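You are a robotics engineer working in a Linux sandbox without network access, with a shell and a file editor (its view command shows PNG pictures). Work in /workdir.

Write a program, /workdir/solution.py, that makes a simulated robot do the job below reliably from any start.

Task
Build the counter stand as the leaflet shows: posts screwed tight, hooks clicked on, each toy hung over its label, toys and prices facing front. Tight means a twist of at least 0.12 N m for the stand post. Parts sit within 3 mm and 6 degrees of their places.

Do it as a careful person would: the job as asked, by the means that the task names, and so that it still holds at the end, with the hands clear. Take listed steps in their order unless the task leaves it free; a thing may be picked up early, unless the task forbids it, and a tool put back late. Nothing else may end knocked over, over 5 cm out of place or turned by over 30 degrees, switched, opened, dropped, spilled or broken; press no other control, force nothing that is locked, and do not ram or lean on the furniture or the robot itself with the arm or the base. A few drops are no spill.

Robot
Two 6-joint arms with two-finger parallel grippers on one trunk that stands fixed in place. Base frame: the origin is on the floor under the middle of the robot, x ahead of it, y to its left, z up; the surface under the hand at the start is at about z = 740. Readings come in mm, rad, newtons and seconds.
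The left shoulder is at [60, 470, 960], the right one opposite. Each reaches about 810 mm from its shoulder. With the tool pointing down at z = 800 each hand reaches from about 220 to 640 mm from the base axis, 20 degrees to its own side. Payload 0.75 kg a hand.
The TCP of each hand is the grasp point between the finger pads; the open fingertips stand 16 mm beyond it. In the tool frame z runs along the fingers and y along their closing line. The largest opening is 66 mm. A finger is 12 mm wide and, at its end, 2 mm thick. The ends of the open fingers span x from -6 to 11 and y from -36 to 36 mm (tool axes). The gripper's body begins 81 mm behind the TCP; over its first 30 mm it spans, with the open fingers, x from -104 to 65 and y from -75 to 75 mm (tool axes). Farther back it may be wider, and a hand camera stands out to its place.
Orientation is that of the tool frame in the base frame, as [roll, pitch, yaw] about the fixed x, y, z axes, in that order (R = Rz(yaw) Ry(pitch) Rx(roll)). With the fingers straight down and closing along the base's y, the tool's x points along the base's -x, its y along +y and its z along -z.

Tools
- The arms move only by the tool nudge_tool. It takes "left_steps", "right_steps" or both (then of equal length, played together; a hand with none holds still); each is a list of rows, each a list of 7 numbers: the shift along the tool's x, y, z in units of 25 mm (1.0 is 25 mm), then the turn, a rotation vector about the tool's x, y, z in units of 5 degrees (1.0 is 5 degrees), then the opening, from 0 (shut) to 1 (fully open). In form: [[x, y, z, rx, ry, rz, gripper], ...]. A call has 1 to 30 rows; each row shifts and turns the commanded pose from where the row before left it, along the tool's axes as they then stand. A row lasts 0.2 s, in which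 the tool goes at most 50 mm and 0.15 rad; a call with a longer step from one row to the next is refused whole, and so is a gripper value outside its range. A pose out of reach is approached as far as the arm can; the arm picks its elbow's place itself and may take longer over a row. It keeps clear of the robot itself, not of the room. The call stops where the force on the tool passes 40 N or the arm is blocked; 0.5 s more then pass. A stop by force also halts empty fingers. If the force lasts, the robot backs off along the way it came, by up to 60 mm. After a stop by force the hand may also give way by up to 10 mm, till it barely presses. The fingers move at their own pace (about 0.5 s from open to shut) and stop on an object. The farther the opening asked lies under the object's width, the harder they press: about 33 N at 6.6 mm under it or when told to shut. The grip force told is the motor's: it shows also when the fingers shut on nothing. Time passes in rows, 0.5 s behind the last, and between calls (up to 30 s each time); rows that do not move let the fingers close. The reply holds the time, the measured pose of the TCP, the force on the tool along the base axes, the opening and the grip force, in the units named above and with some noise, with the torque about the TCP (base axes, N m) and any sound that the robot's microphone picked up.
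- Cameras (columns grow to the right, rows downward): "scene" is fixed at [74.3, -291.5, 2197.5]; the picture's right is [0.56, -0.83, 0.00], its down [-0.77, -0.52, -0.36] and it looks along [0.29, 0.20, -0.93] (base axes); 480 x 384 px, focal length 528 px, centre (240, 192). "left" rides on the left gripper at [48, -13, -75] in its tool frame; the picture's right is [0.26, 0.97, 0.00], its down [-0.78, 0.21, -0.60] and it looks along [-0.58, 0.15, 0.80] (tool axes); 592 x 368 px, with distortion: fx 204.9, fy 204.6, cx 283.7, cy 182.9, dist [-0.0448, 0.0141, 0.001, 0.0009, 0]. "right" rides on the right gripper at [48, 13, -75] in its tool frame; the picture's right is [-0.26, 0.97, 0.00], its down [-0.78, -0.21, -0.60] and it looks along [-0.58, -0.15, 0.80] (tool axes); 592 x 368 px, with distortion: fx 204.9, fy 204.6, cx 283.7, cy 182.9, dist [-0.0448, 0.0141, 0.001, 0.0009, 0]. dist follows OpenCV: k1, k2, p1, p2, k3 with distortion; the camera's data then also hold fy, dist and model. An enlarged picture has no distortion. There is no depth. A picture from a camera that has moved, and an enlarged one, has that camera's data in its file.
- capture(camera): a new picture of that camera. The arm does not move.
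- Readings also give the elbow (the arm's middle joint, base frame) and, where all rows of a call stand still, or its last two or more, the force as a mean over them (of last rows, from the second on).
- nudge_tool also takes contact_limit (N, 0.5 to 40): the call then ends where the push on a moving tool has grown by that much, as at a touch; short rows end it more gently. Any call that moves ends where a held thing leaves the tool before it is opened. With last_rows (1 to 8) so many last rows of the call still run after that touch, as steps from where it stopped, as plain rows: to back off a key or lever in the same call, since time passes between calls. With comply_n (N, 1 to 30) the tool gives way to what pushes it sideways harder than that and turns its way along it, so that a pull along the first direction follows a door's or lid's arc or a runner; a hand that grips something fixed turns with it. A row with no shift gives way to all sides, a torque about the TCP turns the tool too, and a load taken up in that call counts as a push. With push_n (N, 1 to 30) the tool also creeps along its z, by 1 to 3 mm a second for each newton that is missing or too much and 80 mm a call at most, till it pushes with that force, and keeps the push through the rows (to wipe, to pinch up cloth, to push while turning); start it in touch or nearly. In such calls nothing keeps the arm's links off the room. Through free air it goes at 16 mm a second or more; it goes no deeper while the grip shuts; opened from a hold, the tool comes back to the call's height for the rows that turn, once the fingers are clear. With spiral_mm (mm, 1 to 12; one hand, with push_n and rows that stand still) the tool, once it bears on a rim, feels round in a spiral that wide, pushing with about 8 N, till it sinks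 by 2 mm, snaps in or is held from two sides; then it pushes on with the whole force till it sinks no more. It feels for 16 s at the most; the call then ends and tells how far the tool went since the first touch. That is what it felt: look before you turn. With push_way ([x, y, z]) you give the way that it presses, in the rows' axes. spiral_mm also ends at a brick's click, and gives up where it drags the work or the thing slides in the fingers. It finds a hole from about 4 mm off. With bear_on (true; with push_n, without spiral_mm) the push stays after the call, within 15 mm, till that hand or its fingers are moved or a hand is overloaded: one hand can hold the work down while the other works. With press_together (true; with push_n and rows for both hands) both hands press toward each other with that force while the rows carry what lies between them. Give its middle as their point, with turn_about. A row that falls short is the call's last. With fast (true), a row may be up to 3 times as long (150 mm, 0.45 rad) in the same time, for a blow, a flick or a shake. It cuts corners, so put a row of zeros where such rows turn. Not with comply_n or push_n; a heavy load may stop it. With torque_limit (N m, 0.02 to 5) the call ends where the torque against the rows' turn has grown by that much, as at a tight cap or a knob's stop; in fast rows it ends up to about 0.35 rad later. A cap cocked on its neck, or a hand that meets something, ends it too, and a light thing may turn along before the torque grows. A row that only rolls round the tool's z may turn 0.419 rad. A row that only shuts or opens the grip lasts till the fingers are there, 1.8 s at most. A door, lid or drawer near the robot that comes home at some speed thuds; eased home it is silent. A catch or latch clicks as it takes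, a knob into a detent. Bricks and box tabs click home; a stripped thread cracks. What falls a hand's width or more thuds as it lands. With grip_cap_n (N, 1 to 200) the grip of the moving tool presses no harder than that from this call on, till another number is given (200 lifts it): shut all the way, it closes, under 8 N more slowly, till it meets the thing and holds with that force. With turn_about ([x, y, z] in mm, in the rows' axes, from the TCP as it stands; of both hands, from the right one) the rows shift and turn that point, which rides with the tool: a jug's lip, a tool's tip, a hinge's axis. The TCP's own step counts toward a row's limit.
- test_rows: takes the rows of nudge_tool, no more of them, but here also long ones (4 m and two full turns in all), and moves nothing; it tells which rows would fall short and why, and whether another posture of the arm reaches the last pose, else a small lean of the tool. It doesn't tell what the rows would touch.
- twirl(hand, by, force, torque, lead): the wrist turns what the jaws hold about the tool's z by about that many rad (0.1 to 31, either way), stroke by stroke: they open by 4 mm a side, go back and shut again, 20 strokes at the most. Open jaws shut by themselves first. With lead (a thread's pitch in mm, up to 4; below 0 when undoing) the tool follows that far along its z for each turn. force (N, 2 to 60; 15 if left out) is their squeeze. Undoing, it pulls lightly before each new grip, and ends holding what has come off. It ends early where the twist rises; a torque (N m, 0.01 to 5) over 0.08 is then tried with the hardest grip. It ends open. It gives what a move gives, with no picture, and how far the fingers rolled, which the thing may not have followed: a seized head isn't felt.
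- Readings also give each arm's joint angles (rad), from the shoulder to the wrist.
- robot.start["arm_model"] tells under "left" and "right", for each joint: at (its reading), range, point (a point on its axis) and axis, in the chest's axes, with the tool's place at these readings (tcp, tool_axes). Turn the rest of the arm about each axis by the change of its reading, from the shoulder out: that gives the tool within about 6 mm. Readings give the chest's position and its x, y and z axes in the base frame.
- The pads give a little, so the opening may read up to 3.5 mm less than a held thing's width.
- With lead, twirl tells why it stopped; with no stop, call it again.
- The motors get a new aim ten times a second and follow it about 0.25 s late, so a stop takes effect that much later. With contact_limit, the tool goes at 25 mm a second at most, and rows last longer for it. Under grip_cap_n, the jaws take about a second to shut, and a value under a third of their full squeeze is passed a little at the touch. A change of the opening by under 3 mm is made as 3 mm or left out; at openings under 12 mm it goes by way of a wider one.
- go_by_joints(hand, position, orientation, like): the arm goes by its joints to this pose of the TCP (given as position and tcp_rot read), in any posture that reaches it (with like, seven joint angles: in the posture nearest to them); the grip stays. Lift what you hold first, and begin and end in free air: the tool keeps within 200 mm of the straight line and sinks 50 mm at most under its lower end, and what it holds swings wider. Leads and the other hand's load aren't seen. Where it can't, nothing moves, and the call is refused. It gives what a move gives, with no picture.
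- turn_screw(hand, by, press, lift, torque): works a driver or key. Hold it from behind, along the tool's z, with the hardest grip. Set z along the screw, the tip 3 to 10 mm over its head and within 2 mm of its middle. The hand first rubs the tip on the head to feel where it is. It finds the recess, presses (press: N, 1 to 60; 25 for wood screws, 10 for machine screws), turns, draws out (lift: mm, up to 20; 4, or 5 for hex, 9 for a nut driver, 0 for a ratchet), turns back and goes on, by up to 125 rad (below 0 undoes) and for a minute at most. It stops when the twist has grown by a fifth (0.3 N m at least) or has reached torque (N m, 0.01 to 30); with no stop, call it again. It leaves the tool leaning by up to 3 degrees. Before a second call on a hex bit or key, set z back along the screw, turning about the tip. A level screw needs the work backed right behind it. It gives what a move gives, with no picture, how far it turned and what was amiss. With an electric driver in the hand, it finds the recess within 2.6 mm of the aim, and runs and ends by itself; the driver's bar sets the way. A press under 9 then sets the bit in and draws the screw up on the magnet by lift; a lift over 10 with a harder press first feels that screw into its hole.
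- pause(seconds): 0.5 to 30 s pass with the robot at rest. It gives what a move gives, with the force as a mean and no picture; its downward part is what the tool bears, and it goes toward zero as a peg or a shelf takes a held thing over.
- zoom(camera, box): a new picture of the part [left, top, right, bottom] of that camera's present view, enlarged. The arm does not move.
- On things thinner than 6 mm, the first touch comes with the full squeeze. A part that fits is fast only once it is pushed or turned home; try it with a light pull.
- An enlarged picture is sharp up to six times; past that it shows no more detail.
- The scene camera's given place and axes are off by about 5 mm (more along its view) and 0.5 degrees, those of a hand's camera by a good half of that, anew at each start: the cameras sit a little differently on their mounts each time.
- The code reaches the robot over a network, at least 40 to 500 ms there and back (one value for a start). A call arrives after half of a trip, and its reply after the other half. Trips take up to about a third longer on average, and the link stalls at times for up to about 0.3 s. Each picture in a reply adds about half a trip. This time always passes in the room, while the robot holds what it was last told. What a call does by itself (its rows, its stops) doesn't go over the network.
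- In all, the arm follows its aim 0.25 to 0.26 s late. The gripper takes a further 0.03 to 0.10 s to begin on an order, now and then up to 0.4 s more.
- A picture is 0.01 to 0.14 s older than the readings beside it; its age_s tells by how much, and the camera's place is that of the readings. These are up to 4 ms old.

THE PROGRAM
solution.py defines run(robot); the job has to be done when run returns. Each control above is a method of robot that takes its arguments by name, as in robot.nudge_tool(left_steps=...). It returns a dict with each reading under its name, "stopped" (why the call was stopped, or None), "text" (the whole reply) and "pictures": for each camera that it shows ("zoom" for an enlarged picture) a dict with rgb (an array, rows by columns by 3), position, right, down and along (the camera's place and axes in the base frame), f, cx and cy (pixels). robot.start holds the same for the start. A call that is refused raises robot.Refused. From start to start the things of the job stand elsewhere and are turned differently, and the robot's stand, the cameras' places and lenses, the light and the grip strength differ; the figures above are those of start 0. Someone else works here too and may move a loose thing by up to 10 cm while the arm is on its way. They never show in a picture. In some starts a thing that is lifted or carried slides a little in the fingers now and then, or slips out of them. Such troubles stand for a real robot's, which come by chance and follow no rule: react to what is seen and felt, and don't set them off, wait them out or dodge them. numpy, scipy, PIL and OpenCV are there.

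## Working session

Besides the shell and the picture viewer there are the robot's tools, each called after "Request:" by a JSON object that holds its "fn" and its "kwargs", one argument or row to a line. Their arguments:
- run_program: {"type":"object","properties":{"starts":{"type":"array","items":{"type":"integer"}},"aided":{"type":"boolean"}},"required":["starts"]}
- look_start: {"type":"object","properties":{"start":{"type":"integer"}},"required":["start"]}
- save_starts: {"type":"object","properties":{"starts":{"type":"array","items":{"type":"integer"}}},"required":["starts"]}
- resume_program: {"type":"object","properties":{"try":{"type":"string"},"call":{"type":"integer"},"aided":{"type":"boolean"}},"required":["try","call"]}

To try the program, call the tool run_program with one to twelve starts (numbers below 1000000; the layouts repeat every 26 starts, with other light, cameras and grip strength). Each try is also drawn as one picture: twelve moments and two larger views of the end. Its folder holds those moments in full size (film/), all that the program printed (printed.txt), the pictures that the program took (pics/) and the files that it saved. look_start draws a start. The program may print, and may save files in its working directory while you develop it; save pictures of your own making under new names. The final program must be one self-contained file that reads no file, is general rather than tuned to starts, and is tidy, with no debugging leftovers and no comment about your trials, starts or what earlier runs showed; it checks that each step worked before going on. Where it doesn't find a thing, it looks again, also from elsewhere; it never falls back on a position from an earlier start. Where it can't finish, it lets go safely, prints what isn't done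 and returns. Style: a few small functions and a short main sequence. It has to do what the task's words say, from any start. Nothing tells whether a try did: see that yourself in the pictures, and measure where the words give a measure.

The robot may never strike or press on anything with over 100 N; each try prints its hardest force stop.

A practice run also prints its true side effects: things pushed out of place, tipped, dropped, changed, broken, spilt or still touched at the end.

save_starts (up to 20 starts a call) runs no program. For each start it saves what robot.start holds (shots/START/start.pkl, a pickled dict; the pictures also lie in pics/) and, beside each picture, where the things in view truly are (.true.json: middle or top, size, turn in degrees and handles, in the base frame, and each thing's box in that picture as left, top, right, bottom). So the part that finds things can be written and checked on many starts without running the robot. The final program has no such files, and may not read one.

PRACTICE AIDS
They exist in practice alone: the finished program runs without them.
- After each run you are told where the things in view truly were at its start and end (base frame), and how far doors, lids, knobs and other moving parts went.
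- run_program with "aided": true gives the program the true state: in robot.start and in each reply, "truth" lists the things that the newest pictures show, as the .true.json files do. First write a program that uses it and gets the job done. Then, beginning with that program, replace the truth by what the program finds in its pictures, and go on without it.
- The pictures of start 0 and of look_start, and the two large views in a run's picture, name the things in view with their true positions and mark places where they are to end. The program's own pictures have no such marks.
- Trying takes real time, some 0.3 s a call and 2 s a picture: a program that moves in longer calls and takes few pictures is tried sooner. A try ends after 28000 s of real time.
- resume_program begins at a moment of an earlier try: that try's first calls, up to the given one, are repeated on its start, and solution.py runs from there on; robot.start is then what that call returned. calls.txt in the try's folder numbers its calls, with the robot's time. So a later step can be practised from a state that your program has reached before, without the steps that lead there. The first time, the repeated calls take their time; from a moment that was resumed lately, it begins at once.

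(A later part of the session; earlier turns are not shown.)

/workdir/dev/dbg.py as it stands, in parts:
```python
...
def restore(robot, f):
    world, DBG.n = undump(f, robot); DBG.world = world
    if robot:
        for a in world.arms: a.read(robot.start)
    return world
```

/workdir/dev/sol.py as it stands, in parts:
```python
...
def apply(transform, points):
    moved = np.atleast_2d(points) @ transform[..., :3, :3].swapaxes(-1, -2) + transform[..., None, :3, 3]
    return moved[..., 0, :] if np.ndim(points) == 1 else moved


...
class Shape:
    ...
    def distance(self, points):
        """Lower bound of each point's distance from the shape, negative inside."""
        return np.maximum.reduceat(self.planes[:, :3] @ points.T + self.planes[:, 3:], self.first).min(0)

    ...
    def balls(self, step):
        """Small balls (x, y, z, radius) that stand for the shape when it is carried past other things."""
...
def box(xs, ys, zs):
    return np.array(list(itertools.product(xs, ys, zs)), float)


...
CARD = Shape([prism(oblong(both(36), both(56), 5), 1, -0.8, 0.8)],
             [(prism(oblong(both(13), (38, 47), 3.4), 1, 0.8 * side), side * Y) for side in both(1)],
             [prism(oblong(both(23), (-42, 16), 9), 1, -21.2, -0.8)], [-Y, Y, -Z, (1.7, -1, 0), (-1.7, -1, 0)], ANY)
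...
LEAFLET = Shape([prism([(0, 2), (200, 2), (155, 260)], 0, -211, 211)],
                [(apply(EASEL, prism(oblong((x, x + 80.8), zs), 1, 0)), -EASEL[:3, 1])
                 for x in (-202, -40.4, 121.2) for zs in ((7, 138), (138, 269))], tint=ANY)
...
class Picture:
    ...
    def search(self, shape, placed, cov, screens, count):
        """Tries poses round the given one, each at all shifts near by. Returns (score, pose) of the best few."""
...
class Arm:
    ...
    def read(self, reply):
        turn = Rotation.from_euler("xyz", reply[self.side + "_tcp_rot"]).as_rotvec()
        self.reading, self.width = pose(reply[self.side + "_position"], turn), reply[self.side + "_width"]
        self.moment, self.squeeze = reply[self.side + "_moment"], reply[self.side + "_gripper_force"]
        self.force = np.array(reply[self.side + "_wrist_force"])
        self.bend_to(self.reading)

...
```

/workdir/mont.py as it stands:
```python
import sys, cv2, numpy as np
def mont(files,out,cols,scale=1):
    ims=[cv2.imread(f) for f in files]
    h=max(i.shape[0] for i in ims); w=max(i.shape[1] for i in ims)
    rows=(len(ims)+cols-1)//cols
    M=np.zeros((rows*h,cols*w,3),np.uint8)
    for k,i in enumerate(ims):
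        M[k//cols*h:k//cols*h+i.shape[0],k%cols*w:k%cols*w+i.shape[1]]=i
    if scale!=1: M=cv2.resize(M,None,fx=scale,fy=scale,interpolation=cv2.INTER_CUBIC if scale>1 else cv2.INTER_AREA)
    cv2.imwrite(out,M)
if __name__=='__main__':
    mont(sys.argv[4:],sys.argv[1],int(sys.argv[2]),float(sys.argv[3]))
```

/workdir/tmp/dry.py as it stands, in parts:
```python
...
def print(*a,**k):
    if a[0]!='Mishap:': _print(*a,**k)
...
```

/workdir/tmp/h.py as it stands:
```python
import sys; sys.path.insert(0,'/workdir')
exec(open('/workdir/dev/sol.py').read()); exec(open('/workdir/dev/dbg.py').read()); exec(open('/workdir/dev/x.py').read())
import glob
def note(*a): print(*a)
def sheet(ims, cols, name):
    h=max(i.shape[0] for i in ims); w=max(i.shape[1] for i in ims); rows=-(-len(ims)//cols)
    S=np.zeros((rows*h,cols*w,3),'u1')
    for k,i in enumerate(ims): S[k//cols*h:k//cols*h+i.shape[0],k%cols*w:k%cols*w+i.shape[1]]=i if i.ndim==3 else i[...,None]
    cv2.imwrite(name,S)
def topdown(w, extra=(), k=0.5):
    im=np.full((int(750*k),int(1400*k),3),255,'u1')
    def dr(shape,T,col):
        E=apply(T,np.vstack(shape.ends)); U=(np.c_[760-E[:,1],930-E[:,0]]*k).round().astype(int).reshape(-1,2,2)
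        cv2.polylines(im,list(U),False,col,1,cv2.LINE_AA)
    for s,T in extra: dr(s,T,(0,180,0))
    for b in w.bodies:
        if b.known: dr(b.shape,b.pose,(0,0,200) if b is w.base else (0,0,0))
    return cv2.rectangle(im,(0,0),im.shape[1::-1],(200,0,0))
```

View /workdir/tmp/m.png

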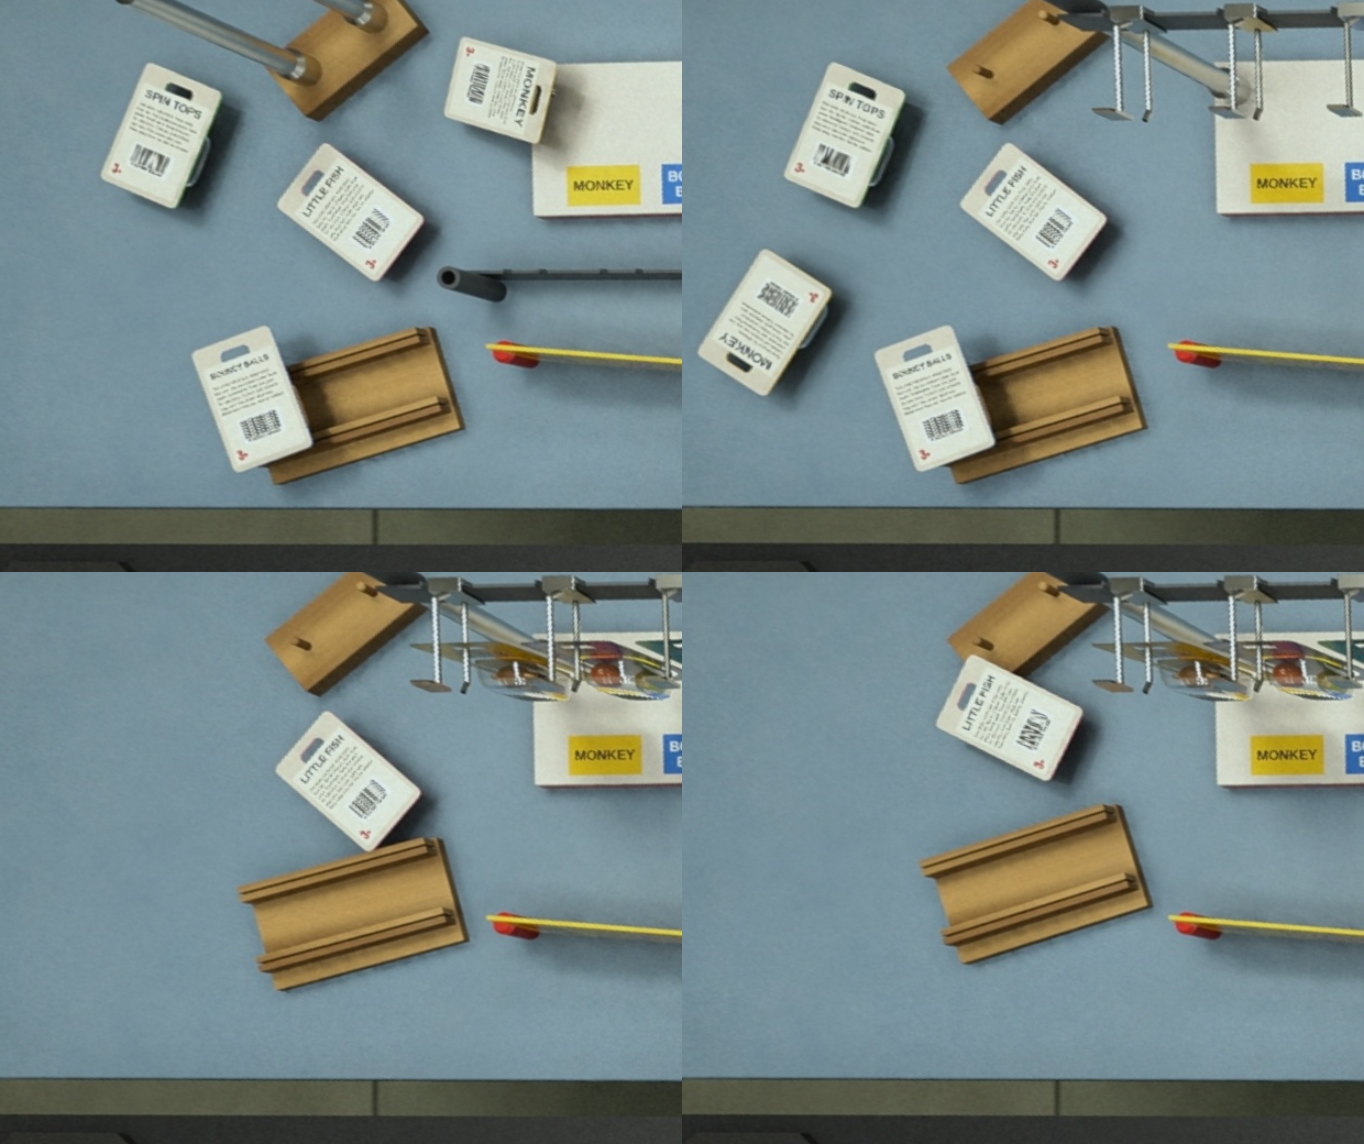

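```bash
cd /workdir && ./lg 042_start65 'fit ._rack' 170; ./lg 042_start51 '.' 170 760 842 | grep -v PRINT | cut -c1-150; P=card ./fm 042_start51 790-803 825-839
```

```text
75 fit l_rack ok 0.75 sur 1.4 inno [1.1 2.8 -0.4 -0.5 0.1 0] at [630.7 326.7 753]
77 fit l_rack ok 0.79 sur 0.9 inno [0.9 -1.1 -0.2 0.1 -0.1 0] at [631.2 327.5 753]
81 fit r_rack ok 0.78 sur 2.8 inno [0 -2.2 -1.9 0.4 -0.2 0.1] at [528.1 -338.5 760.7]
83 fit r_rack ok 0.72 sur 2.9 inno [0.2 -0.9 -1.2 0.4 0.1 0.1] at [527 -339.1 760.7]
86 fit l_rack FAIL 0.48 sur 0.6 inno [4.4 3.3 1.6 0 0.1 0.3] at [311.9 322.9 750]
88 fit l_rack FAIL 0.42 sur 0.9 inno [6.7 0.7 -2.1 -0.2 -0.2 0.2] at [311.8 323 750]
148 fit l_rack FAIL 0.42 sur 0.2 inno [0.9 0.5 -0.8 -0.1 0.1 0.2] at [311.8 323 750]
150 fit l_rack FAIL 0.42 sur 0.7 inno [-1.2 0.1 -1.6 -0.2 0 0.3] at [311.9 323 750]
154 fit r_rack FAIL 0.44 sur 0.3 inno [1.8 3.5 0 0 0 -1.5] at [735.2 -455.2 750]
159 fit l_rack FAIL 0.12 sur 22.4 inno [-30.1 61.9 -0.1 0 0 3] at [671.7 405.1 750]
163 fit r_rack ok 0.58 sur 0.0 inno [0 -0.2 0 0 0 0.3] at [694.3 -310.8 750]
165 fit r_rack ok 0.52 sur 0.0 inno [-0.2 0 0 0 0 0] at [694.3 -310.9 750]
760 GRIP toy card 1.6 4.3 32.6
760 PULL [17.22 -8.77 -22.8 -42.82 -53.84 -47.84 -18.77 25.38 43.53 70.64 100.56 98.42 107.27 62.2 54.19 36.19]
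761 move l 9 3.5s tcp [451.9 548.9 805.1] miss [2 -3.2 1.7] dq [-6.5 2.6 -3.6 -6.6 11.4 -11.7] F [0.8 0 1.8] w 2.4
762 move l 6 2.4s tcp [453 547.9 844.3] miss [1.1 -1 -0.8] dq [-3.7 3.6 -1.3 -4.9 -1.5 4.1] F [-1.2 -0.6 -0.7] w 0.0
762 SEAT inf
762 HANDOVER toy card 9.0 [21 20 20 20 20 20 20 20 20 21 20 21.] [34.5 0 43.5] [-1 0 -0.]
763 move l 4 6.5s tcp [305.2 90.7 919.8] miss [-3.1 3.5 -1.9] dq [3.5 -2.2 19.5 -10.5 9.1 17.9] F [-1 0.5 -0.4] w 0.0
764 move r 2 4.2s tcp [298.3 -45.4 973.5] miss [2.3 3.3 -1] dq [3.9 11.7 -10.4 -19.5 -8.1 23.4] F [2.2 2.3 0.7] w 65.9
765 fit r_toy_card ok 0.84 sur 0.9 inno [-2.9 1.7 0.6 -0.5 -3.6 -0.1] at [298.1 34.4 885.9]
766 fit l_toy_card ok 0.62 sur 1.3 inno [0.2 0.1 0.1 -0.8 0.5 -0.2] at [297 34.6 886.5]
768 move r 2 4.4s tcp [296.6 -53.3 887.2] miss [3.8 3.2 6] dq [-0.7 0.9 -11.1 18.3 12.8 -8] F [1.6 1.3 -1.2] w 14.9
769 move r 2 1.7s tcp [295.6 -54.1 884.8] miss [2.3 2.4 3.4] dq [0.9 0.1 -7.6 10.5 4.3 -2.4] F [0.6 0.4 -1.5] w 14.9
770 move r 2 1.7s tcp [294.6 -55 884] miss [1.3 1.6 2.5] dq [0.7 -0.5 -5.3 5.6 3.5 -1.1] F [0.1 0.3 -0.5] w 14.9
771 fit r_toy_card ok 0.72 sur 6.1 inno [-0.1 -0.4 0.5 0.9 -0.1 -0.1] at [298.6 33.9 885.8]
772 move r 4 2.6s tcp [284.7 -32.4 873.3] miss [-0.2 0.1 0] dq [0.1 1.8 1.4 5.8 3.7 -4.4] F [0.6 -0.2 -0.7] w 14.9
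773 fit r_toy_card ok 0.78 sur 1.4 inno [-1 -0.4 -0.6 0.3 0 0.1] at [298.7 34.7 885.9]
774 move r 3 2.4s tcp [278.4 -15.2 870.4] miss [-0.6 0 1.8] dq [1.4 -4.9 5.2 6.9 0.9 -3.1] F [-0.7 -0.4 -0.2] w 14.9
775 GRIP toy card 1.6 0.3 32.7
777 move l 6 2.3s tcp [311 135.2 935.4] miss [0.4 1.8 0.4] dq [6.1 0.3 6.5 -8.2 8.5 16.1] F [0.1 -0.9 -1.5] w 14.0
777 SEAT inf
777 HANDOVER toy card 5.0 [16 16 18 24 24 24 25 24 24 25 24 24.] [-24.82 0 56.12] [0.26 0 -0.97]
779 move l 2 10.6s tcp [38.3 254.6 1119.9] miss [-1.5 4.7 0] dq [3.3 -22.7 17 -13 -6.8 15.5] F [-0.5 0 0.7] w 14.0
780 move r 3 5.8s tcp [370.8 -32.8 911.2] miss [-0.3 -0.3 1.8] dq [-0.1 -1 1.6 4 7.5 -4.6] F [0.2 -0.5 -0.8] w 0.3
781 move l 2 4.4s tcp [282.7 -7.2 924.3] miss [-1.1 2.5 5.7] dq [-1.7 -30.1 33.4 2.7 -16.2 -10.6] F [-0.9 0.6 -0.2] w 14.0
783 fit l_toy_card ok 0.72 sur 0.1 inno [1.1 -0.2 -0.2 0.3 -1 0.1] at [374.1 2.3 868.5]
784 fit r_toy_card ok 0.57 sur 0.5 inno [0.2 0.1 -0.7 -0.2 0.1 -0.2] at [373.8 2.7 869.3]
786 move l 3 3.5s tcp [328.9 25.5 966.6] miss [-14.8 -10.5 1.9] dq [-26.4 -2.2 -5.4 -28.1 -1.5 21.8] F [-3.2 -2.4 1.2] w 13.8
787 move l 5 2.3s tcp [346.5 22.3 966.2] miss [-14.4 -7.1 0.3] dq [-23.8 -4.1 1.2 -22.8 6.5 13.4] F [-6.5 1.4 0.4] w 13.8
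788 move l 3 1.9s tcp [349.3 23.1 966] miss [-11.6 -6.3 0] dq [-20.9 -2.3 0.9 -13.7 3.5 3.9] F [-6.9 -0.9 1.8] w 13.5
789 move l 3 1.9s tcp [351.6 24.1 965.7] miss [-9.3 -5.3 -0.3] dq [-15 -1.3 0.2 -17.9 1.9 7.4] F [-6.2 -1.5 1.6] w 13.5
790 move l 3 1.8s tcp [353.7 23.7 965.7] miss [-7.2 -5.8 -0.3] dq [-15 0.3 0.6 -5.9 -6.1 -4.2] F [-6.9 -2.9 3.6] w 13.5
791 move l 2 1.7s tcp [353.5 25.6 965.1] miss [-7.4 -3.9 -0.9] dq [-14 -1.1 3.2 -5.7 -0.2 1.2] F [-8.6 -0.3 -1.1] w 13.5
792 fit l_toy_card FAIL 0.40 sur 2.6 inno [0.3 -2.9 1 -0.1 -0.1 -0.3] at [403.6 -13.2 869.9]
793 fit s_toy_card ok 0.61 sur 1.7 inno [-1.5 0.6 0.1 0.4 0.1 0.2] at [404.2 -11.6 870.1]
794 move l 6 3.2s tcp [387.9 25.5 941.1] miss [1.3 8.5 -1.4] dq [9.6 -9.4 15.7 0.5 12 1.3] F [-11.3 8.4 -0.1] w 13.2
795 move l 2 1.7s tcp [388.5 24.7 940.3] miss [1.9 7.7 -2.2] dq [10.1 -4.6 10 -1.1 14.1 1.1] F [-11.1 7.9 2.4] w 13.2
796 move l 2 1.8s tcp [389.2 24.4 939.6] miss [2.7 7.4 -2.9] dq [9.3 -1.7 8.3 4.7 13.3 -0.5] F [-10.9 8.3 0.7] w 13.2
797 move l 2 1.7s tcp [388.8 24.2 939.4] miss [2.2 7.2 -3.1] dq [11 -0.1 4.5 -5.4 18 9.6] F [-11.5 9.5 0.3] w 13.2
798 move l 2 1.8s tcp [389.3 23.9 939.5] miss [2.8 6.9 -3] dq [10.8 0.4 4.3 -2.5 15.5 7.1] F [-7.7 4.6 3.8] w 13.2
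799 fit l_toy_card FAIL 0.32 sur 0.0 inno [0 -0.1 -0.1 0 0 0] at [426.5 -28 869.5]
800 fit s_toy_card FAIL 0.45 sur 0.4 inno [-0.1 0 0 -0.1 0 0.1] at [426.5 -28 869.5]
801 fit l_toy_card FAIL 0.28 sur 0.2 inno [-0.4 0 -0.1 -0.1 0 -0.1] at [426.5 -28 869.5]
802 fit r_toy_card FAIL 0.54 sur 3.2 inno [0.9 0.6 -1.1 0 0 -0.2] at [425.9 -27.2 870.7]
803 TEXT ['stopped in row 8 (right hand): the arm was blocked; the commanded pose is now the measured one']
803 MISHAP stopped in row 8 (right hand): the arm was blocked; the commanded pose is now the measured one [14.3, 0.3]
805 move l 2 4.8s tcp [50.5 243.4 1119.5] miss [10.5 -6.6 -0.5] dq [27.8 22.9 -15.3 23.8 -1.1 -8.1] F [-0.9 -0.8 2] w 14.6
809 move r 2 2.1s tcp [40.6 -254.3 1120.4] miss [0.6 -4.3 0.4] dq [4.1 -16.4 10.8 -5.6 1.1 14.6] F [0.2 -1.4 0.2] w 0.3
810 fit s_base ok 0.96 sur 0.1 inno [-0.3 0.4 0 -0.1 0.1 0.1] at [489.1 73.7 752.3]
810 CHECKPOINT 810
810 INSTALL toy card 10 1
810 SEAT inf
810 HANDOVER toy card 5.0 [16 16 18 24 24 24 24 24 25 24 24 24.] [-24.82 0 56.12] [0.26 0 -0.97]
812 move r 2 10.8s tcp [351.6 -87.4 935.2] miss [2 -2.6 1.3] dq [-8.3 -3.8 0.6 -5.8 2.4 5.1] F [1.1 0.1 -1.4] w 0.3
813 move l 2 4.4s tcp [305.5 -55.6 1003.6] miss [12.6 6.6 2.1] dq [18.5 -8.1 11.5 19.6 -7 -11.4] F [0.9 -1.2 0.6] w 14.6
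815 fit l_toy_card FAIL 0.35 sur 8.8 inno [-19.2 0.4 9.1 0.3 19.1 0] at [323.6 -61.2 893.6]
816 move l 3 5.5s tcp [272.3 60.3 945.5] miss [2.3 -1.3 0.4] dq [1.9 7 -7.1 -2.2 7 1.1] F [-0.4 0 0.9] w 65.6
817 fit l_toy_card ok 0.57 sur 0.7 inno [3.4 -0.2 -5.3 -0.3 -0.9 -1.7] at [328 -101.4 891.5]
818 fit r_toy_card FAIL
818 SEAT inf
818 HANDOVER toy card 5.0 [16 17 18 24 24 24 24 24 24 24 24 24.] [-24.82 0 56.12] [0.26 0 -0.97]
819 move l 2 9.9s tcp [40.8 247.1 1119.2] miss [0.8 -2.8 -0.8] dq [-1.5 9.8 -4.8 6.6 -2.7 -7.8] F [-1 -0.4 0.2] w 65.6
820 move r 2 2.5s tcp [372.4 -36.9 1032] miss [-2.6 0.5 1.8] dq [4.9 -7 4.5 2.4 -2.3 -1.5] F [-0.9 -0.4 0] w 0.3
821 move l 2 4.0s tcp [304.8 10.4 1054.5] miss [4.6 2.8 -0.4] dq [6.3 0.4 1.8 14.6 1.7 -6.5] F [1.4 -0.4 0.7] w 65.6
822 fit l_toy_card ok 0.77 sur 0.3 inno [-0.2 -0.9 0.6 -0.2 0.6 0.5] at [348.1 -37 986.2]
823 fit r_toy_card FAIL
825 move l 3 3.6s tcp [372.6 46.4 1037.9] miss [-10.6 -4.9 3.1] dq [-16.9 -7.9 7.7 -11.7 8.3 5.8] F [-4.7 1.9 0.5] w 13.5
826 move l 5 2.1s tcp [393.1 36.5 1037.5] miss [-9.7 -3.9 3.8] dq [-14.4 -8.2 3.8 -5 12.1 5.1] F [-12 6.2 -1] w 13.2
827 move l 3 1.8s tcp [393.6 36.4 1037.6] miss [-9.2 -4 3.8] dq [-14 -7 2.1 -5.2 12 3.8] F [-5.3 2.9 1.9] w 13.0
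828 move l 3 1.7s tcp [394.3 36.3 1037.2] miss [-8.5 -4.1 3.5] dq [-14.2 -7.4 2.5 -3 7.7 -2.1] F [-8 2.9 1.6] w 13.0
829 move l 3 1.7s tcp [395.2 36 1036.3] miss [-7.6 -4.4 2.6] dq [-14.4 -4.6 -0.6 -0.1 6.2 3.1] F [-7.6 1.6 3] w 12.7
830 move l 2 1.8s tcp [395.5 35.9 1036.1] miss [-7.3 -4.5 2.3] dq [-13.7 -2.8 -1.4 -2.5 7 -5] F [-10.2 3.5 1.1] w 12.7
831 fit l_toy_card FAIL 0.44 sur 9.4 inno [2 -4.8 -0.7 -0.5 0 -0.2] at [379.1 -56 985.6]
832 fit s_toy_card FAIL 0.41 sur 2.5 inno [-1.6 -0.7 1.7 -0.1 0.1 -0.6] at [379.1 -56 985.6]
833 fit l_toy_card FAIL 0.30 sur 1.1 inno [-1.1 -0.3 0 -0.3 0 0.2] at [379.1 -56 985.6]
834 fit r_toy_card FAIL
835 move l 5 3.9s tcp [423.7 19.5 1027] miss [10.5 10.7 7.4] dq [27.4 -12.2 -1.2 -0.1 8.2 0.6] F [-5.5 8.4 4.9] w 12.4
836 move l 3 2.0s tcp [423.3 19.5 1026.8] miss [10.1 10.7 7.2] dq [27.1 -12 -1.2 0.2 9.6 -1.9] F [-8.8 9.8 4.2] w 12.4
837 move l 3 1.9s tcp [423.1 19.2 1026] miss [9.9 10.4 6.4] dq [27.5 -9 -1.5 -4.7 11.7 5.3] F [-8.6 9.9 3.8] w 12.4
838 move l 3 1.9s tcp [422.7 19.3 1025.6] miss [9.5 10.5 6] dq [27 -9.5 -0.3 -3 12 -4] F [-8.3 10.5 4.7] w 12.4
839 move l 3 2.0s tcp [422.9 19.7 1025.2] miss [9.7 10.9 5.6] dq [26.9 -10.8 1.3 0.8 10.1 3.1] F [-9.6 10.5 3.3] w 12.4
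839 MISHAP the left hand is held up [12.4, 4.1]
840 move l 2 4.7s tcp [46.6 245.8 1117.2] miss [6.6 -4.2 -2.8] dq [27.5 4.9 6.2 3.5 -19.2 -1.3] F [0.6 0.2 0.3] w 14.3
842 move r 2 8.9s tcp [40.7 -250.3 1120.2] miss [0.8 -0.4 0.2] dq [-2.3 0.5 -1.2 -1.2 3.4 5.1] F [-0.3 1.4 0.7] w 0.3
```

View /workdir/tmp/m.png

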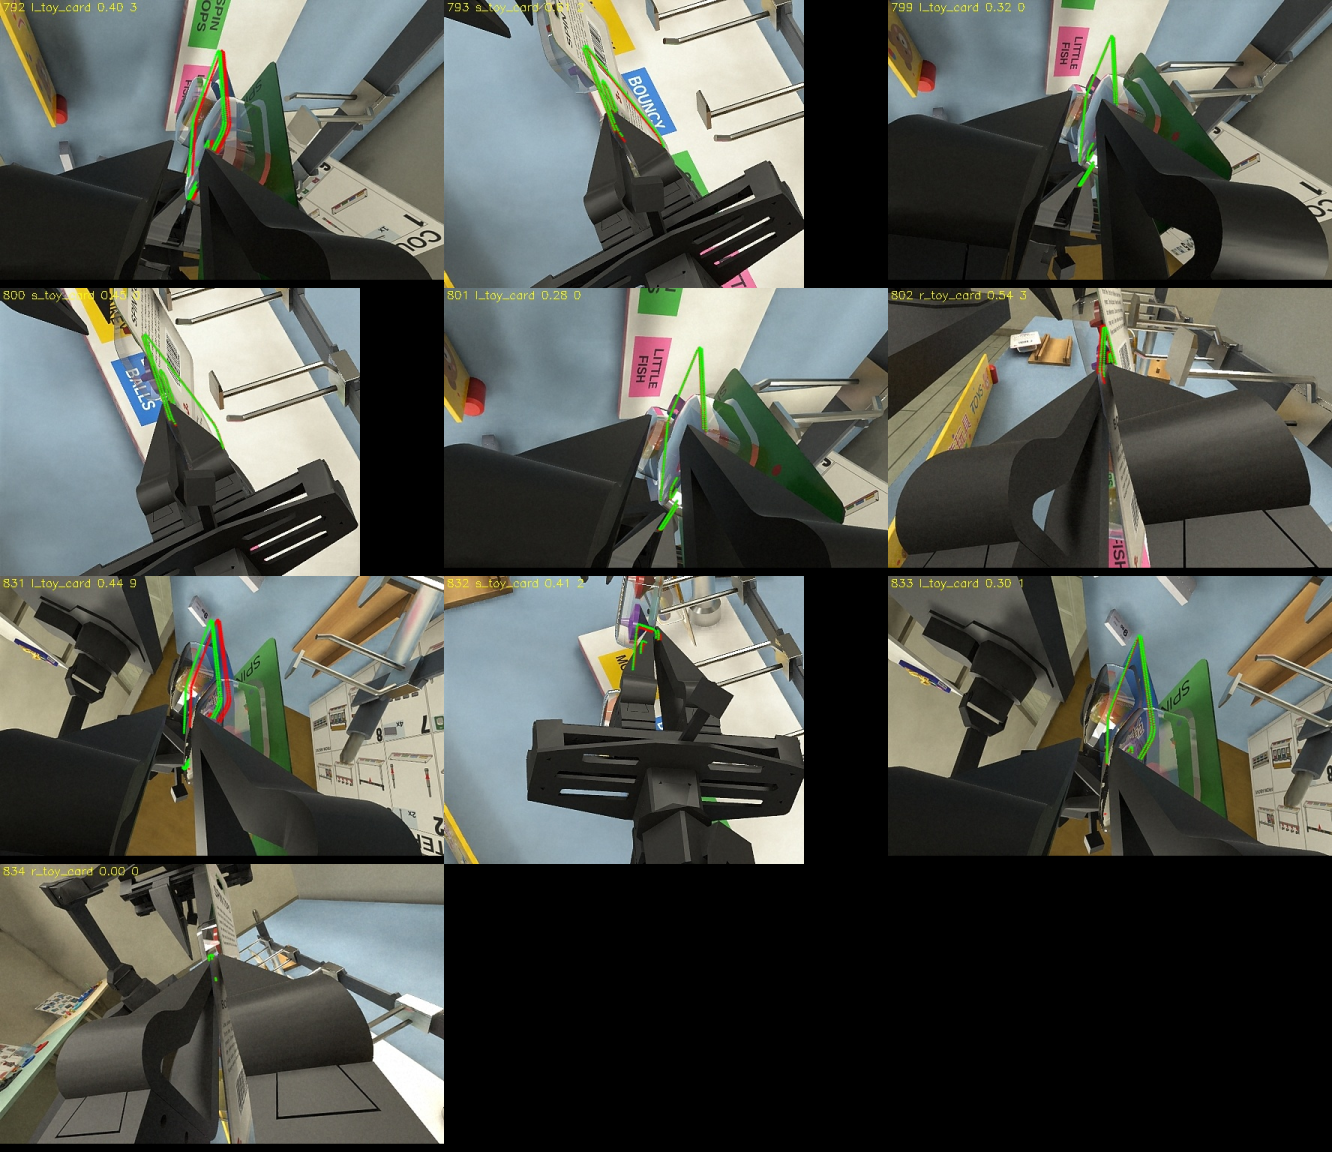

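```bash
cd /workdir && S=1 P=card ./fm 042_start51 98-100 142-144 750-758 765-766 783-783 817-817 822-822; for r in $(ls -d runs/0[3-4]*_start{25,51,21,47} 2>/dev/null); do echo $r; head -c 600 $r/printed.txt | tr '\n' ';'; echo; done
```

```text
runs/030_start25

runs/037_start21
Not done: post, post, bar, hook, hook, hook, hook, toy card, toy card, toy card, toy card, price holder, price holder, price holder, price holder, header;
runs/037_start25
Mishap: the left arm fell short;Mishap: the left arm fell short;Not done: post, post, bar, hook, hook, hook, hook, toy card, toy card, toy card, toy card, price holder, price holder, price holder, price holder, header;
runs/042_start47
Mishap: stopped in row 6 (right hand): the held thing left the tool; the commanded pose is now the measured one;Mishap: the toy card is not where it was;The stand is built.;
runs/042_start51
Mishap: stopped in row 8 (right hand): the arm was blocked; the commanded pose is now the measured one;Mishap: the left hand is held up;Mishap: the left hand is held up;Mishap: the left hand is held up;Mishap: the toy card is not where it was;Mishap: the toy card is not where it was;Mishap: the toy card is not where it was;Mishap: the toy card is nowhere to be seen;Mishap: the toy card is nowhere to be seen;Mishap: the toy card is nowhere to be seen;Mishap: the toy card is nowhere to be seen;Mishap: the toy card is nowhere to be seen;Mishap: the toy card is nowhere to be seen;Not done: toy car
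```

View /workdir/tmp/m.png

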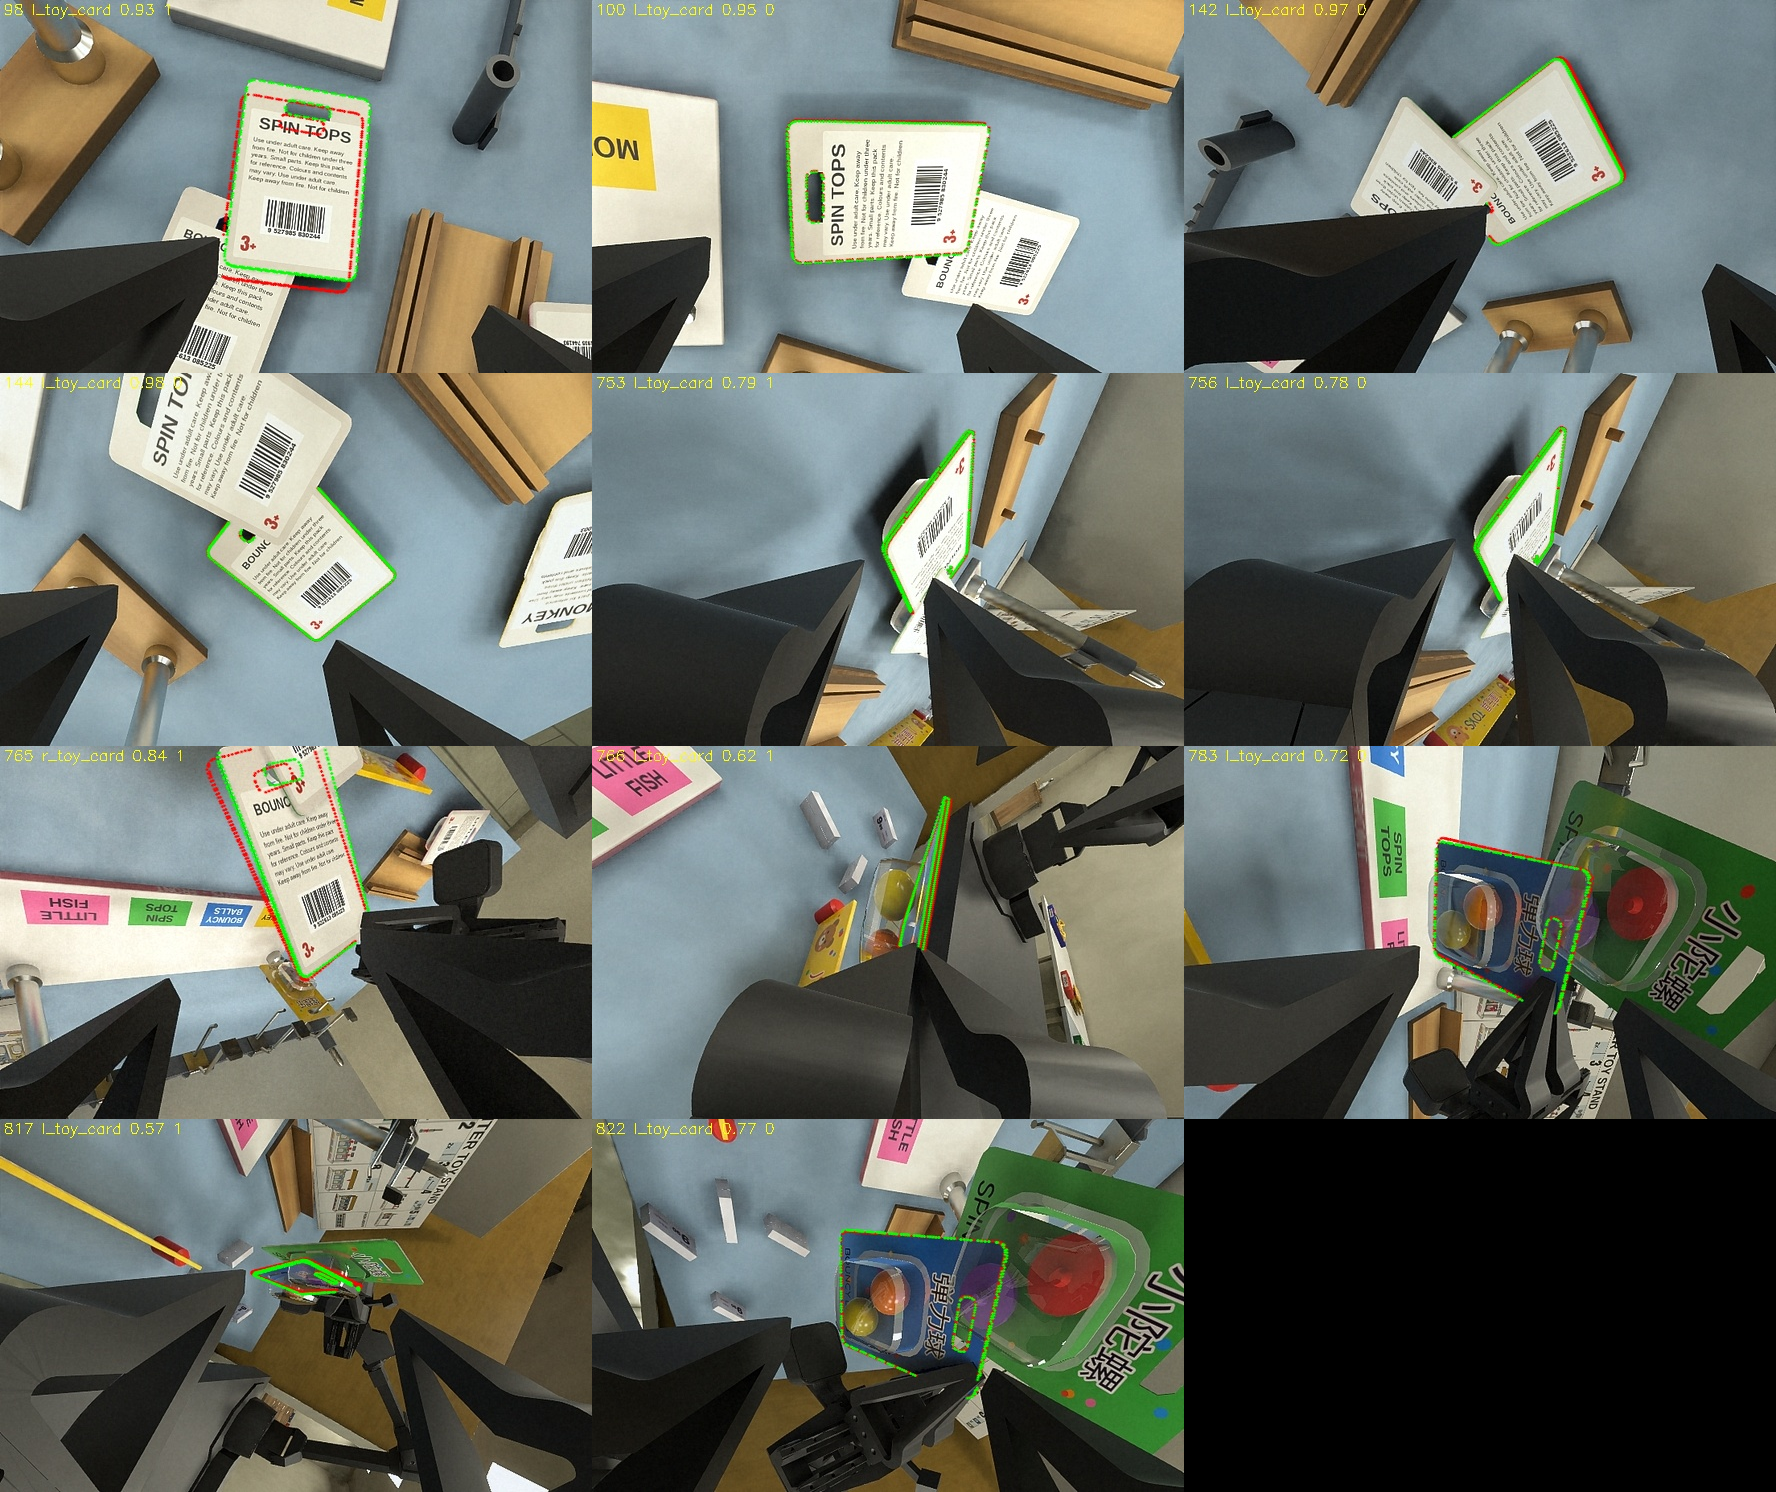

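```bash
cd /workdir && ls tmp/seen; for s in 78 69 107 63 42 49 64 47 74 65 51; do cp runs/042_start$s/state_seen.pkl tmp/seen/$((s%26))b.pkl; done; cp tmp/seen/22b.pkl tmp/seen/22.pkl; ls -d runs/*_start{14,66,40} ; cat > tmp/pen.py <<'E'
exec(open('/workdir/tmp/h.py').read())
import re
for f in sorted(glob.glob('/workdir/tmp/seen/*.pkl'),key=lambda f:int(re.search(r'(\d+)b?\.pkl',f)[1])):
    w=restore(None,f); out=[]
    for a in w.parts:
        if a.shape is not CARD or not a.known: continue
        P=box(np.linspace(-35,35,36),[0],np.linspace(-55,55,56)); W=apply(a.pose,P)
        for b in w.bodies:
            if b is a or not b.known: continue
            L=apply(inv(b.pose),W)
            if b.shape is CARD:
                over=(abs(L[:,0])<36)&(abs(L[:,2])<56)
                if over.any():
                    bl=(abs(L[:,0])<23)&(L[:,2]>-42)&(L[:,2]<16)
                    out.append('%s-%s ov %d y %.1f..%.1f%s'%('ybgp'[a.looks[0].argmax()],'ybgp'[b.looks[0].argmax()],over.sum()*4,L[over,1].min(),L[over,1].max(),' BL %d y %.1f'%(bl.sum()*4,L[bl,1].mean()) if bl.any() else ''))
            else:
                d=b.shape.distance(apply(inv(b.pose)@a.pose,a.shape.balls(3)[:,:3])).min()
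                d2=a.shape.distance(apply(inv(a.pose)@b.pose,b.shape.balls(4)[:,:3])).min() if norm(a.middle-b.middle)<b.shape.radius+70 and b.shape is not LEAFLET else 9
                if min(d,d2)<-1.2: out.append('%s-%s %.1f %.1f'%('ybgp'[a.looks[0].argmax()],b.name,d,d2))
    print(f.split('/')[-1],' | '.join(out))
E
python tmp/pen.py
```

```text
0.pkl
1.pkl
10.pkl
11.pkl
12.pkl
13.pkl
15.pkl
16.pkl
17.pkl
18.pkl
19.pkl
2.pkl
20.pkl
21.pkl
23.pkl
24.pkl
25.pkl
3.pkl
4.pkl
5.pkl
6.pkl
7.pkl
8.pkl
9.pkl
runs/037_start14
runs/039_start66
0.pkl 
0b.pkl 
1.pkl y-rack -2.0 -1.9
2.pkl g-b ov 1136 y -6.6..-4.5 | b-g ov 1152 y 4.5..6.6 BL 400 y 5.2
3b.pkl g-p ov 472 y -1.0..-0.8 | p-g ov 472 y 0.8..1.0 BL 4 y 1.0
3.pkl g-p ov 480 y -0.9..-0.6 | p-g ov 476 y 0.6..0.9 BL 4 y 0.9
4.pkl 
5.pkl 
6.pkl 
7.pkl b-y ov 2328 y 1.3..2.1 BL 1152 y 1.8 | y-b ov 2328 y -2.1..-1.3
8.pkl y-rack -1.7 -1.5
9.pkl y-g ov 1300 y 3.5..31.7 BL 44 y 8.5 | g-y ov 1124 y -28.3..-3.6 BL 84 y -25.3
10.pkl b-rack -1.9 -2.1
11.pkl 
11b.pkl 
12b.pkl p-g ov 112 y -11.6..-10.6 | g-rack -2.3 -2.8 | g-p ov 88 y 10.6..11.4
12.pkl p-g ov 108 y -11.2..-10.3 | g-p ov 80 y 10.3..11.0
13.pkl 
13b.pkl 
15.pkl 
16b.pkl 
16.pkl 
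17b.pkl 
17.pkl 
18.pkl 
19.pkl p-g ov 548 y 1.3..8.3 | g-rack -2.4 -2.6 | g-p ov 580 y -8.6..-1.2
20.pkl b-rack -2.8 -2.9
21.pkl b-p ov 1248 y 0.9..1.3 BL 480 y 1.2 | p-b ov 1260 y -1.4..-0.9
21b.pkl p-b ov 1260 y -1.8..-1.3 | b-p ov 1248 y 1.3..1.8 BL 468 y 1.7
22b.pkl g-g ov 3600 y 1.2..18.3 BL 368 y 2.5 | g-g ov 3312 y -17.1..-1.5 BL 1344 y -11.8
22.pkl g-g ov 3600 y 1.2..18.3 BL 368 y 2.5 | g-g ov 3312 y -17.1..-1.5 BL 1344 y -11.8
23.pkl 
23b.pkl 
24.pkl 
25.pkl b-g ov 1352 y -1.3..-0.6 BL 496 y -0.9 | g-b ov 1344 y 0.6..1.3
25b.pkl g-b ov 1324 y 0.1..0.8 | p-rack -1.0 -1.3 | b-g ov 1316 y -0.8..-0.1 BL 480 y -0.2ls: cannot access 'runs/*_start40': No such file or directory
```

```bash
cd /workdir && ls runs/042_start74/plan*.jpg; ./lg 042_start74 'CAND toy|CONFIRM toy|PRINT toy|fit ._toy' 150 90 160; ./lg 042_start74 '.' 150 241 254; S=0.8 P='card|bar' ./fm 042_start74 101-103 144-146 156-158 242-253; python mont.py tmp/m2.png 2 0.55 $(ls -tr runs/042_start74/plan*.jpg | sed -n 2,5p)
```

```text
runs/042_start74/plan21.jpg
runs/042_start74/plan219.jpg
runs/042_start74/plan271.jpg
runs/042_start74/plan339.jpg
runs/042_start74/plan61.jpg
runs/042_start74/plan816.jpg
runs/042_start74/plan860.jpg
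runs/042_start74/plan895.jpg
runs/042_start74/plan927.jpg
runs/042_start74/plan984.jpg
95 CAND toy card 0.72 [0.73 0.68 0.67 0.62 0.52 0.64] [449 570 752.]
97 PRINT toy card 0 [0.79 0.51 0.6 0.44] [0.79 0.04 0.24 0.04]
97 fit l_toy_card ok 0.83 sur 0.2 inno [1.9 0.4 1 -0.3 -0.1 -0.2] at [445.1 577.8 751.6]
99 PRINT toy card 0 [0.78 0.49 0.58 0.41] [0.78 0.03 0.24 0.03]
99 fit l_toy_card ok 0.94 sur 1.1 inno [-0.8 0.3 1.3 0 0.2 -0.1] at [444.5 578.2 751.9]
99 CONFIRM toy card True [444.54 578.2 751.93]
99 CAND toy card 0.71 [0.62 0.6 0.62 0.59] [391 37 750.]
101 PRINT toy card 0 [0.58 0.77 0.61 0.56] [0.77 0.02 0.16 0.04]
101 fit l_toy_card ok 0.96 sur 0.2 inno [2 2.8 -3.3 0.4 -0.2 0] at [389.4 41.5 753.6]
103 PRINT toy card 0 [0.58 0.77 0.61 0.56] [0.77 0.02 0.16 0.04]
103 fit l_toy_card ok 0.99 sur 0.6 inno [0.2 1.3 -0.2 0.1 0 0.2] at [389.4 41.9 754.4]
103 CONFIRM toy card True [389.37 41.86 754.4]
103 CAND toy card 0.65 [0.28 0.27] [391 33 767.]
103 CAND toy card 0.55 [0.5 0.51 0.35] [482 428 760.]
137 CAND toy card 0.55 [0.51 0.51 0.37] [482 428 760.]
140 fit l_toy_card ok 0.64 sur 1.5 inno [-1.1 1.6 0.2 -3.1 3.2 -9.9] at [481.2 410.4 763.5]
142 PRINT toy card 1 [0.06 0.01 0.41 0.04] [-0.6 0.41 -0.46 0.25]
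142 fit l_toy_card ok 0.50 sur 7.7 inno [1.9 -0.4 -0.5 0 17.7 0] at [474.6 397.8 778]
142 CONFIRM toy card False [474.61 397.78 789.14]
142 CAND toy card 0.51 [0.45 0.42 0.44 0.42 0.38] [535 436 749.]
144 PRINT toy card 2 [0.04 0.02 0.32 0.02] [0.3 0.1 0.32 -0.21]
144 fit l_toy_card ok 0.77 sur 1.2 inno [-0.1 -6 0.5 0.5 -0.2 0.3] at [535.4 436.1 773.2]
146 fit l_toy_card ok 0.79 sur 1.0 inno [0.1 0.4 0.9 0 -0.2 0.1] at [535.2 435.9 772.9]
146 CONFIRM toy card True [535.15 435.9 772.87]
146 CAND toy card 0.5 [0.21 0.21] [431 626 764.]
146 CAND toy card 0.42 [0.28 0.36] [502 405 764.]
148 fit l_toy_card ok 0.58 sur 1.5 inno [6 2.7 -3.1 -2.7 -4.5 -6.9] at [498.7 402.3 760.9]
150 fit l_toy_card FAIL 0.25 sur 0.1 inno [-0.7 0.3 -0.6 0 0.9 0] at [498.7 402.3 760.9]
152 fit l_toy_card ok 0.59 sur 3.1 inno [0.8 -0.2 0 -0.2 0.2 -0.6] at [498.6 402.1 760.2]
152 CONFIRM toy card False [498.63 402.06 760.25]
152 CAND toy card 0.39 [0.31 0.33 0.28 0.28 0.21] [421 420 742.]
152 CAND toy card 0.38 [0.38 0.26] [414 489 764.]
154 fit l_toy_card FAIL 0.49 sur 2.9 inno [-0.3 5.8 -3.4 0.6 2 7.2] at [412.9 490.7 765.4]
154 CONFIRM toy card False [412.88 490.66 765.37]
154 CAND toy card 0.38 [0.28 0.28 0.29 0.29 0.3 0.26] [443 588 758.]
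154 CAND toy card 0.37 [0.54 0.53 0.32 0.36 0.47] [458 474 794.]
156 PRINT toy card 3 [0.12 0.01 0.58 0] [-0.42 0.28 -0.64 0.58]
156 fit l_toy_card ok 0.83 sur 0.3 inno [2.1 0.3 -1.2 -1.6 -0.3 -0.1] at [486 430.2 770.6]
158 PRINT toy card 0 [0.1 0.03 0.68 0.02] [0.68 -0.59 0.28 -0.49]
158 fit l_toy_card ok 0.95 sur 1.2 inno [-0.6 0.4 -1.3 0.2 -0.4 0] at [485.7 430.5 770.3]
158 CONFIRM toy card True [485.73 430.48 770.27]
241 PRINT price holder 0 [0.81] [0.81 -0.11 -0.1 0.35]
241 fit s_price_holder ok 0.93 sur 0.1 inno [-0.1 0 0 0.2 0 0] at [440.4 -411.9 754.7]
241 ASIDE bar [434.83 44.2 767.02]
241 PICK bar 0 0 0 24 1.2 104 [-6.2 -11.75 18.79] [0.34 0 -0.94]
243 move r 2 11.5s tcp [40.9 -249.7 1118.2] miss [0.9 0.3 -1.8] dq [-5.2 -0.8 6.8 1.4 -6.6 0.9] F [-0.2 -0.1 -0.1] w 24.3
246 move l 2 8.6s tcp [425.5 67.2 804.1] miss [1.4 1.8 1] dq [5.4 -4.3 5.9 -6.5 -4.3 5.4] F [2.6 -1.4 -0.3] w 16.5
247 fit l_bar ok 0.50 sur 4.4 inno [0.5 4.7 -0.3 -0.2 0 0.1] at [438.7 44.2 766.9]
248 move l 4 2.3s tcp [427.7 58.1 777.4] miss [-0.4 2.1 -0.4] dq [3.2 -2.8 6.9 -3.7 0.2 2.6] F [-1.3 1.3 0] w 16.5
249 move l 2 1.6s tcp [429.2 57 777.1] miss [1.2 1.1 -0.7] dq [2.2 1 0.2 1.9 -1.8 1.4] F [-0.5 0 0.4] w 16.5
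250 fit l_bar FAIL 0.45 sur 1.8 inno [0.4 0.6 -0.2 -0.2 -0.1 -0.3] at [438.7 44.2 766.9]
251 fit s_bar FAIL 0.30 sur 0.8 inno [0.7 -0.9 0.8 0 0.1 0] at [438.7 44.2 766.9]
252 fit l_bar FAIL 0.48 sur 1.3 inno [0.4 0.4 -0.5 -0.1 -0.1 -0.2] at [438.7 44.2 766.9]
253 fit r_bar FAIL 0.18 sur 1.6 inno [-2.7 -1.3 -0.5 0 0.3 -0.1] at [438.7 44.2 766.9]
253 MISHAP the bar is not where it was [16.5, 24.3]
```

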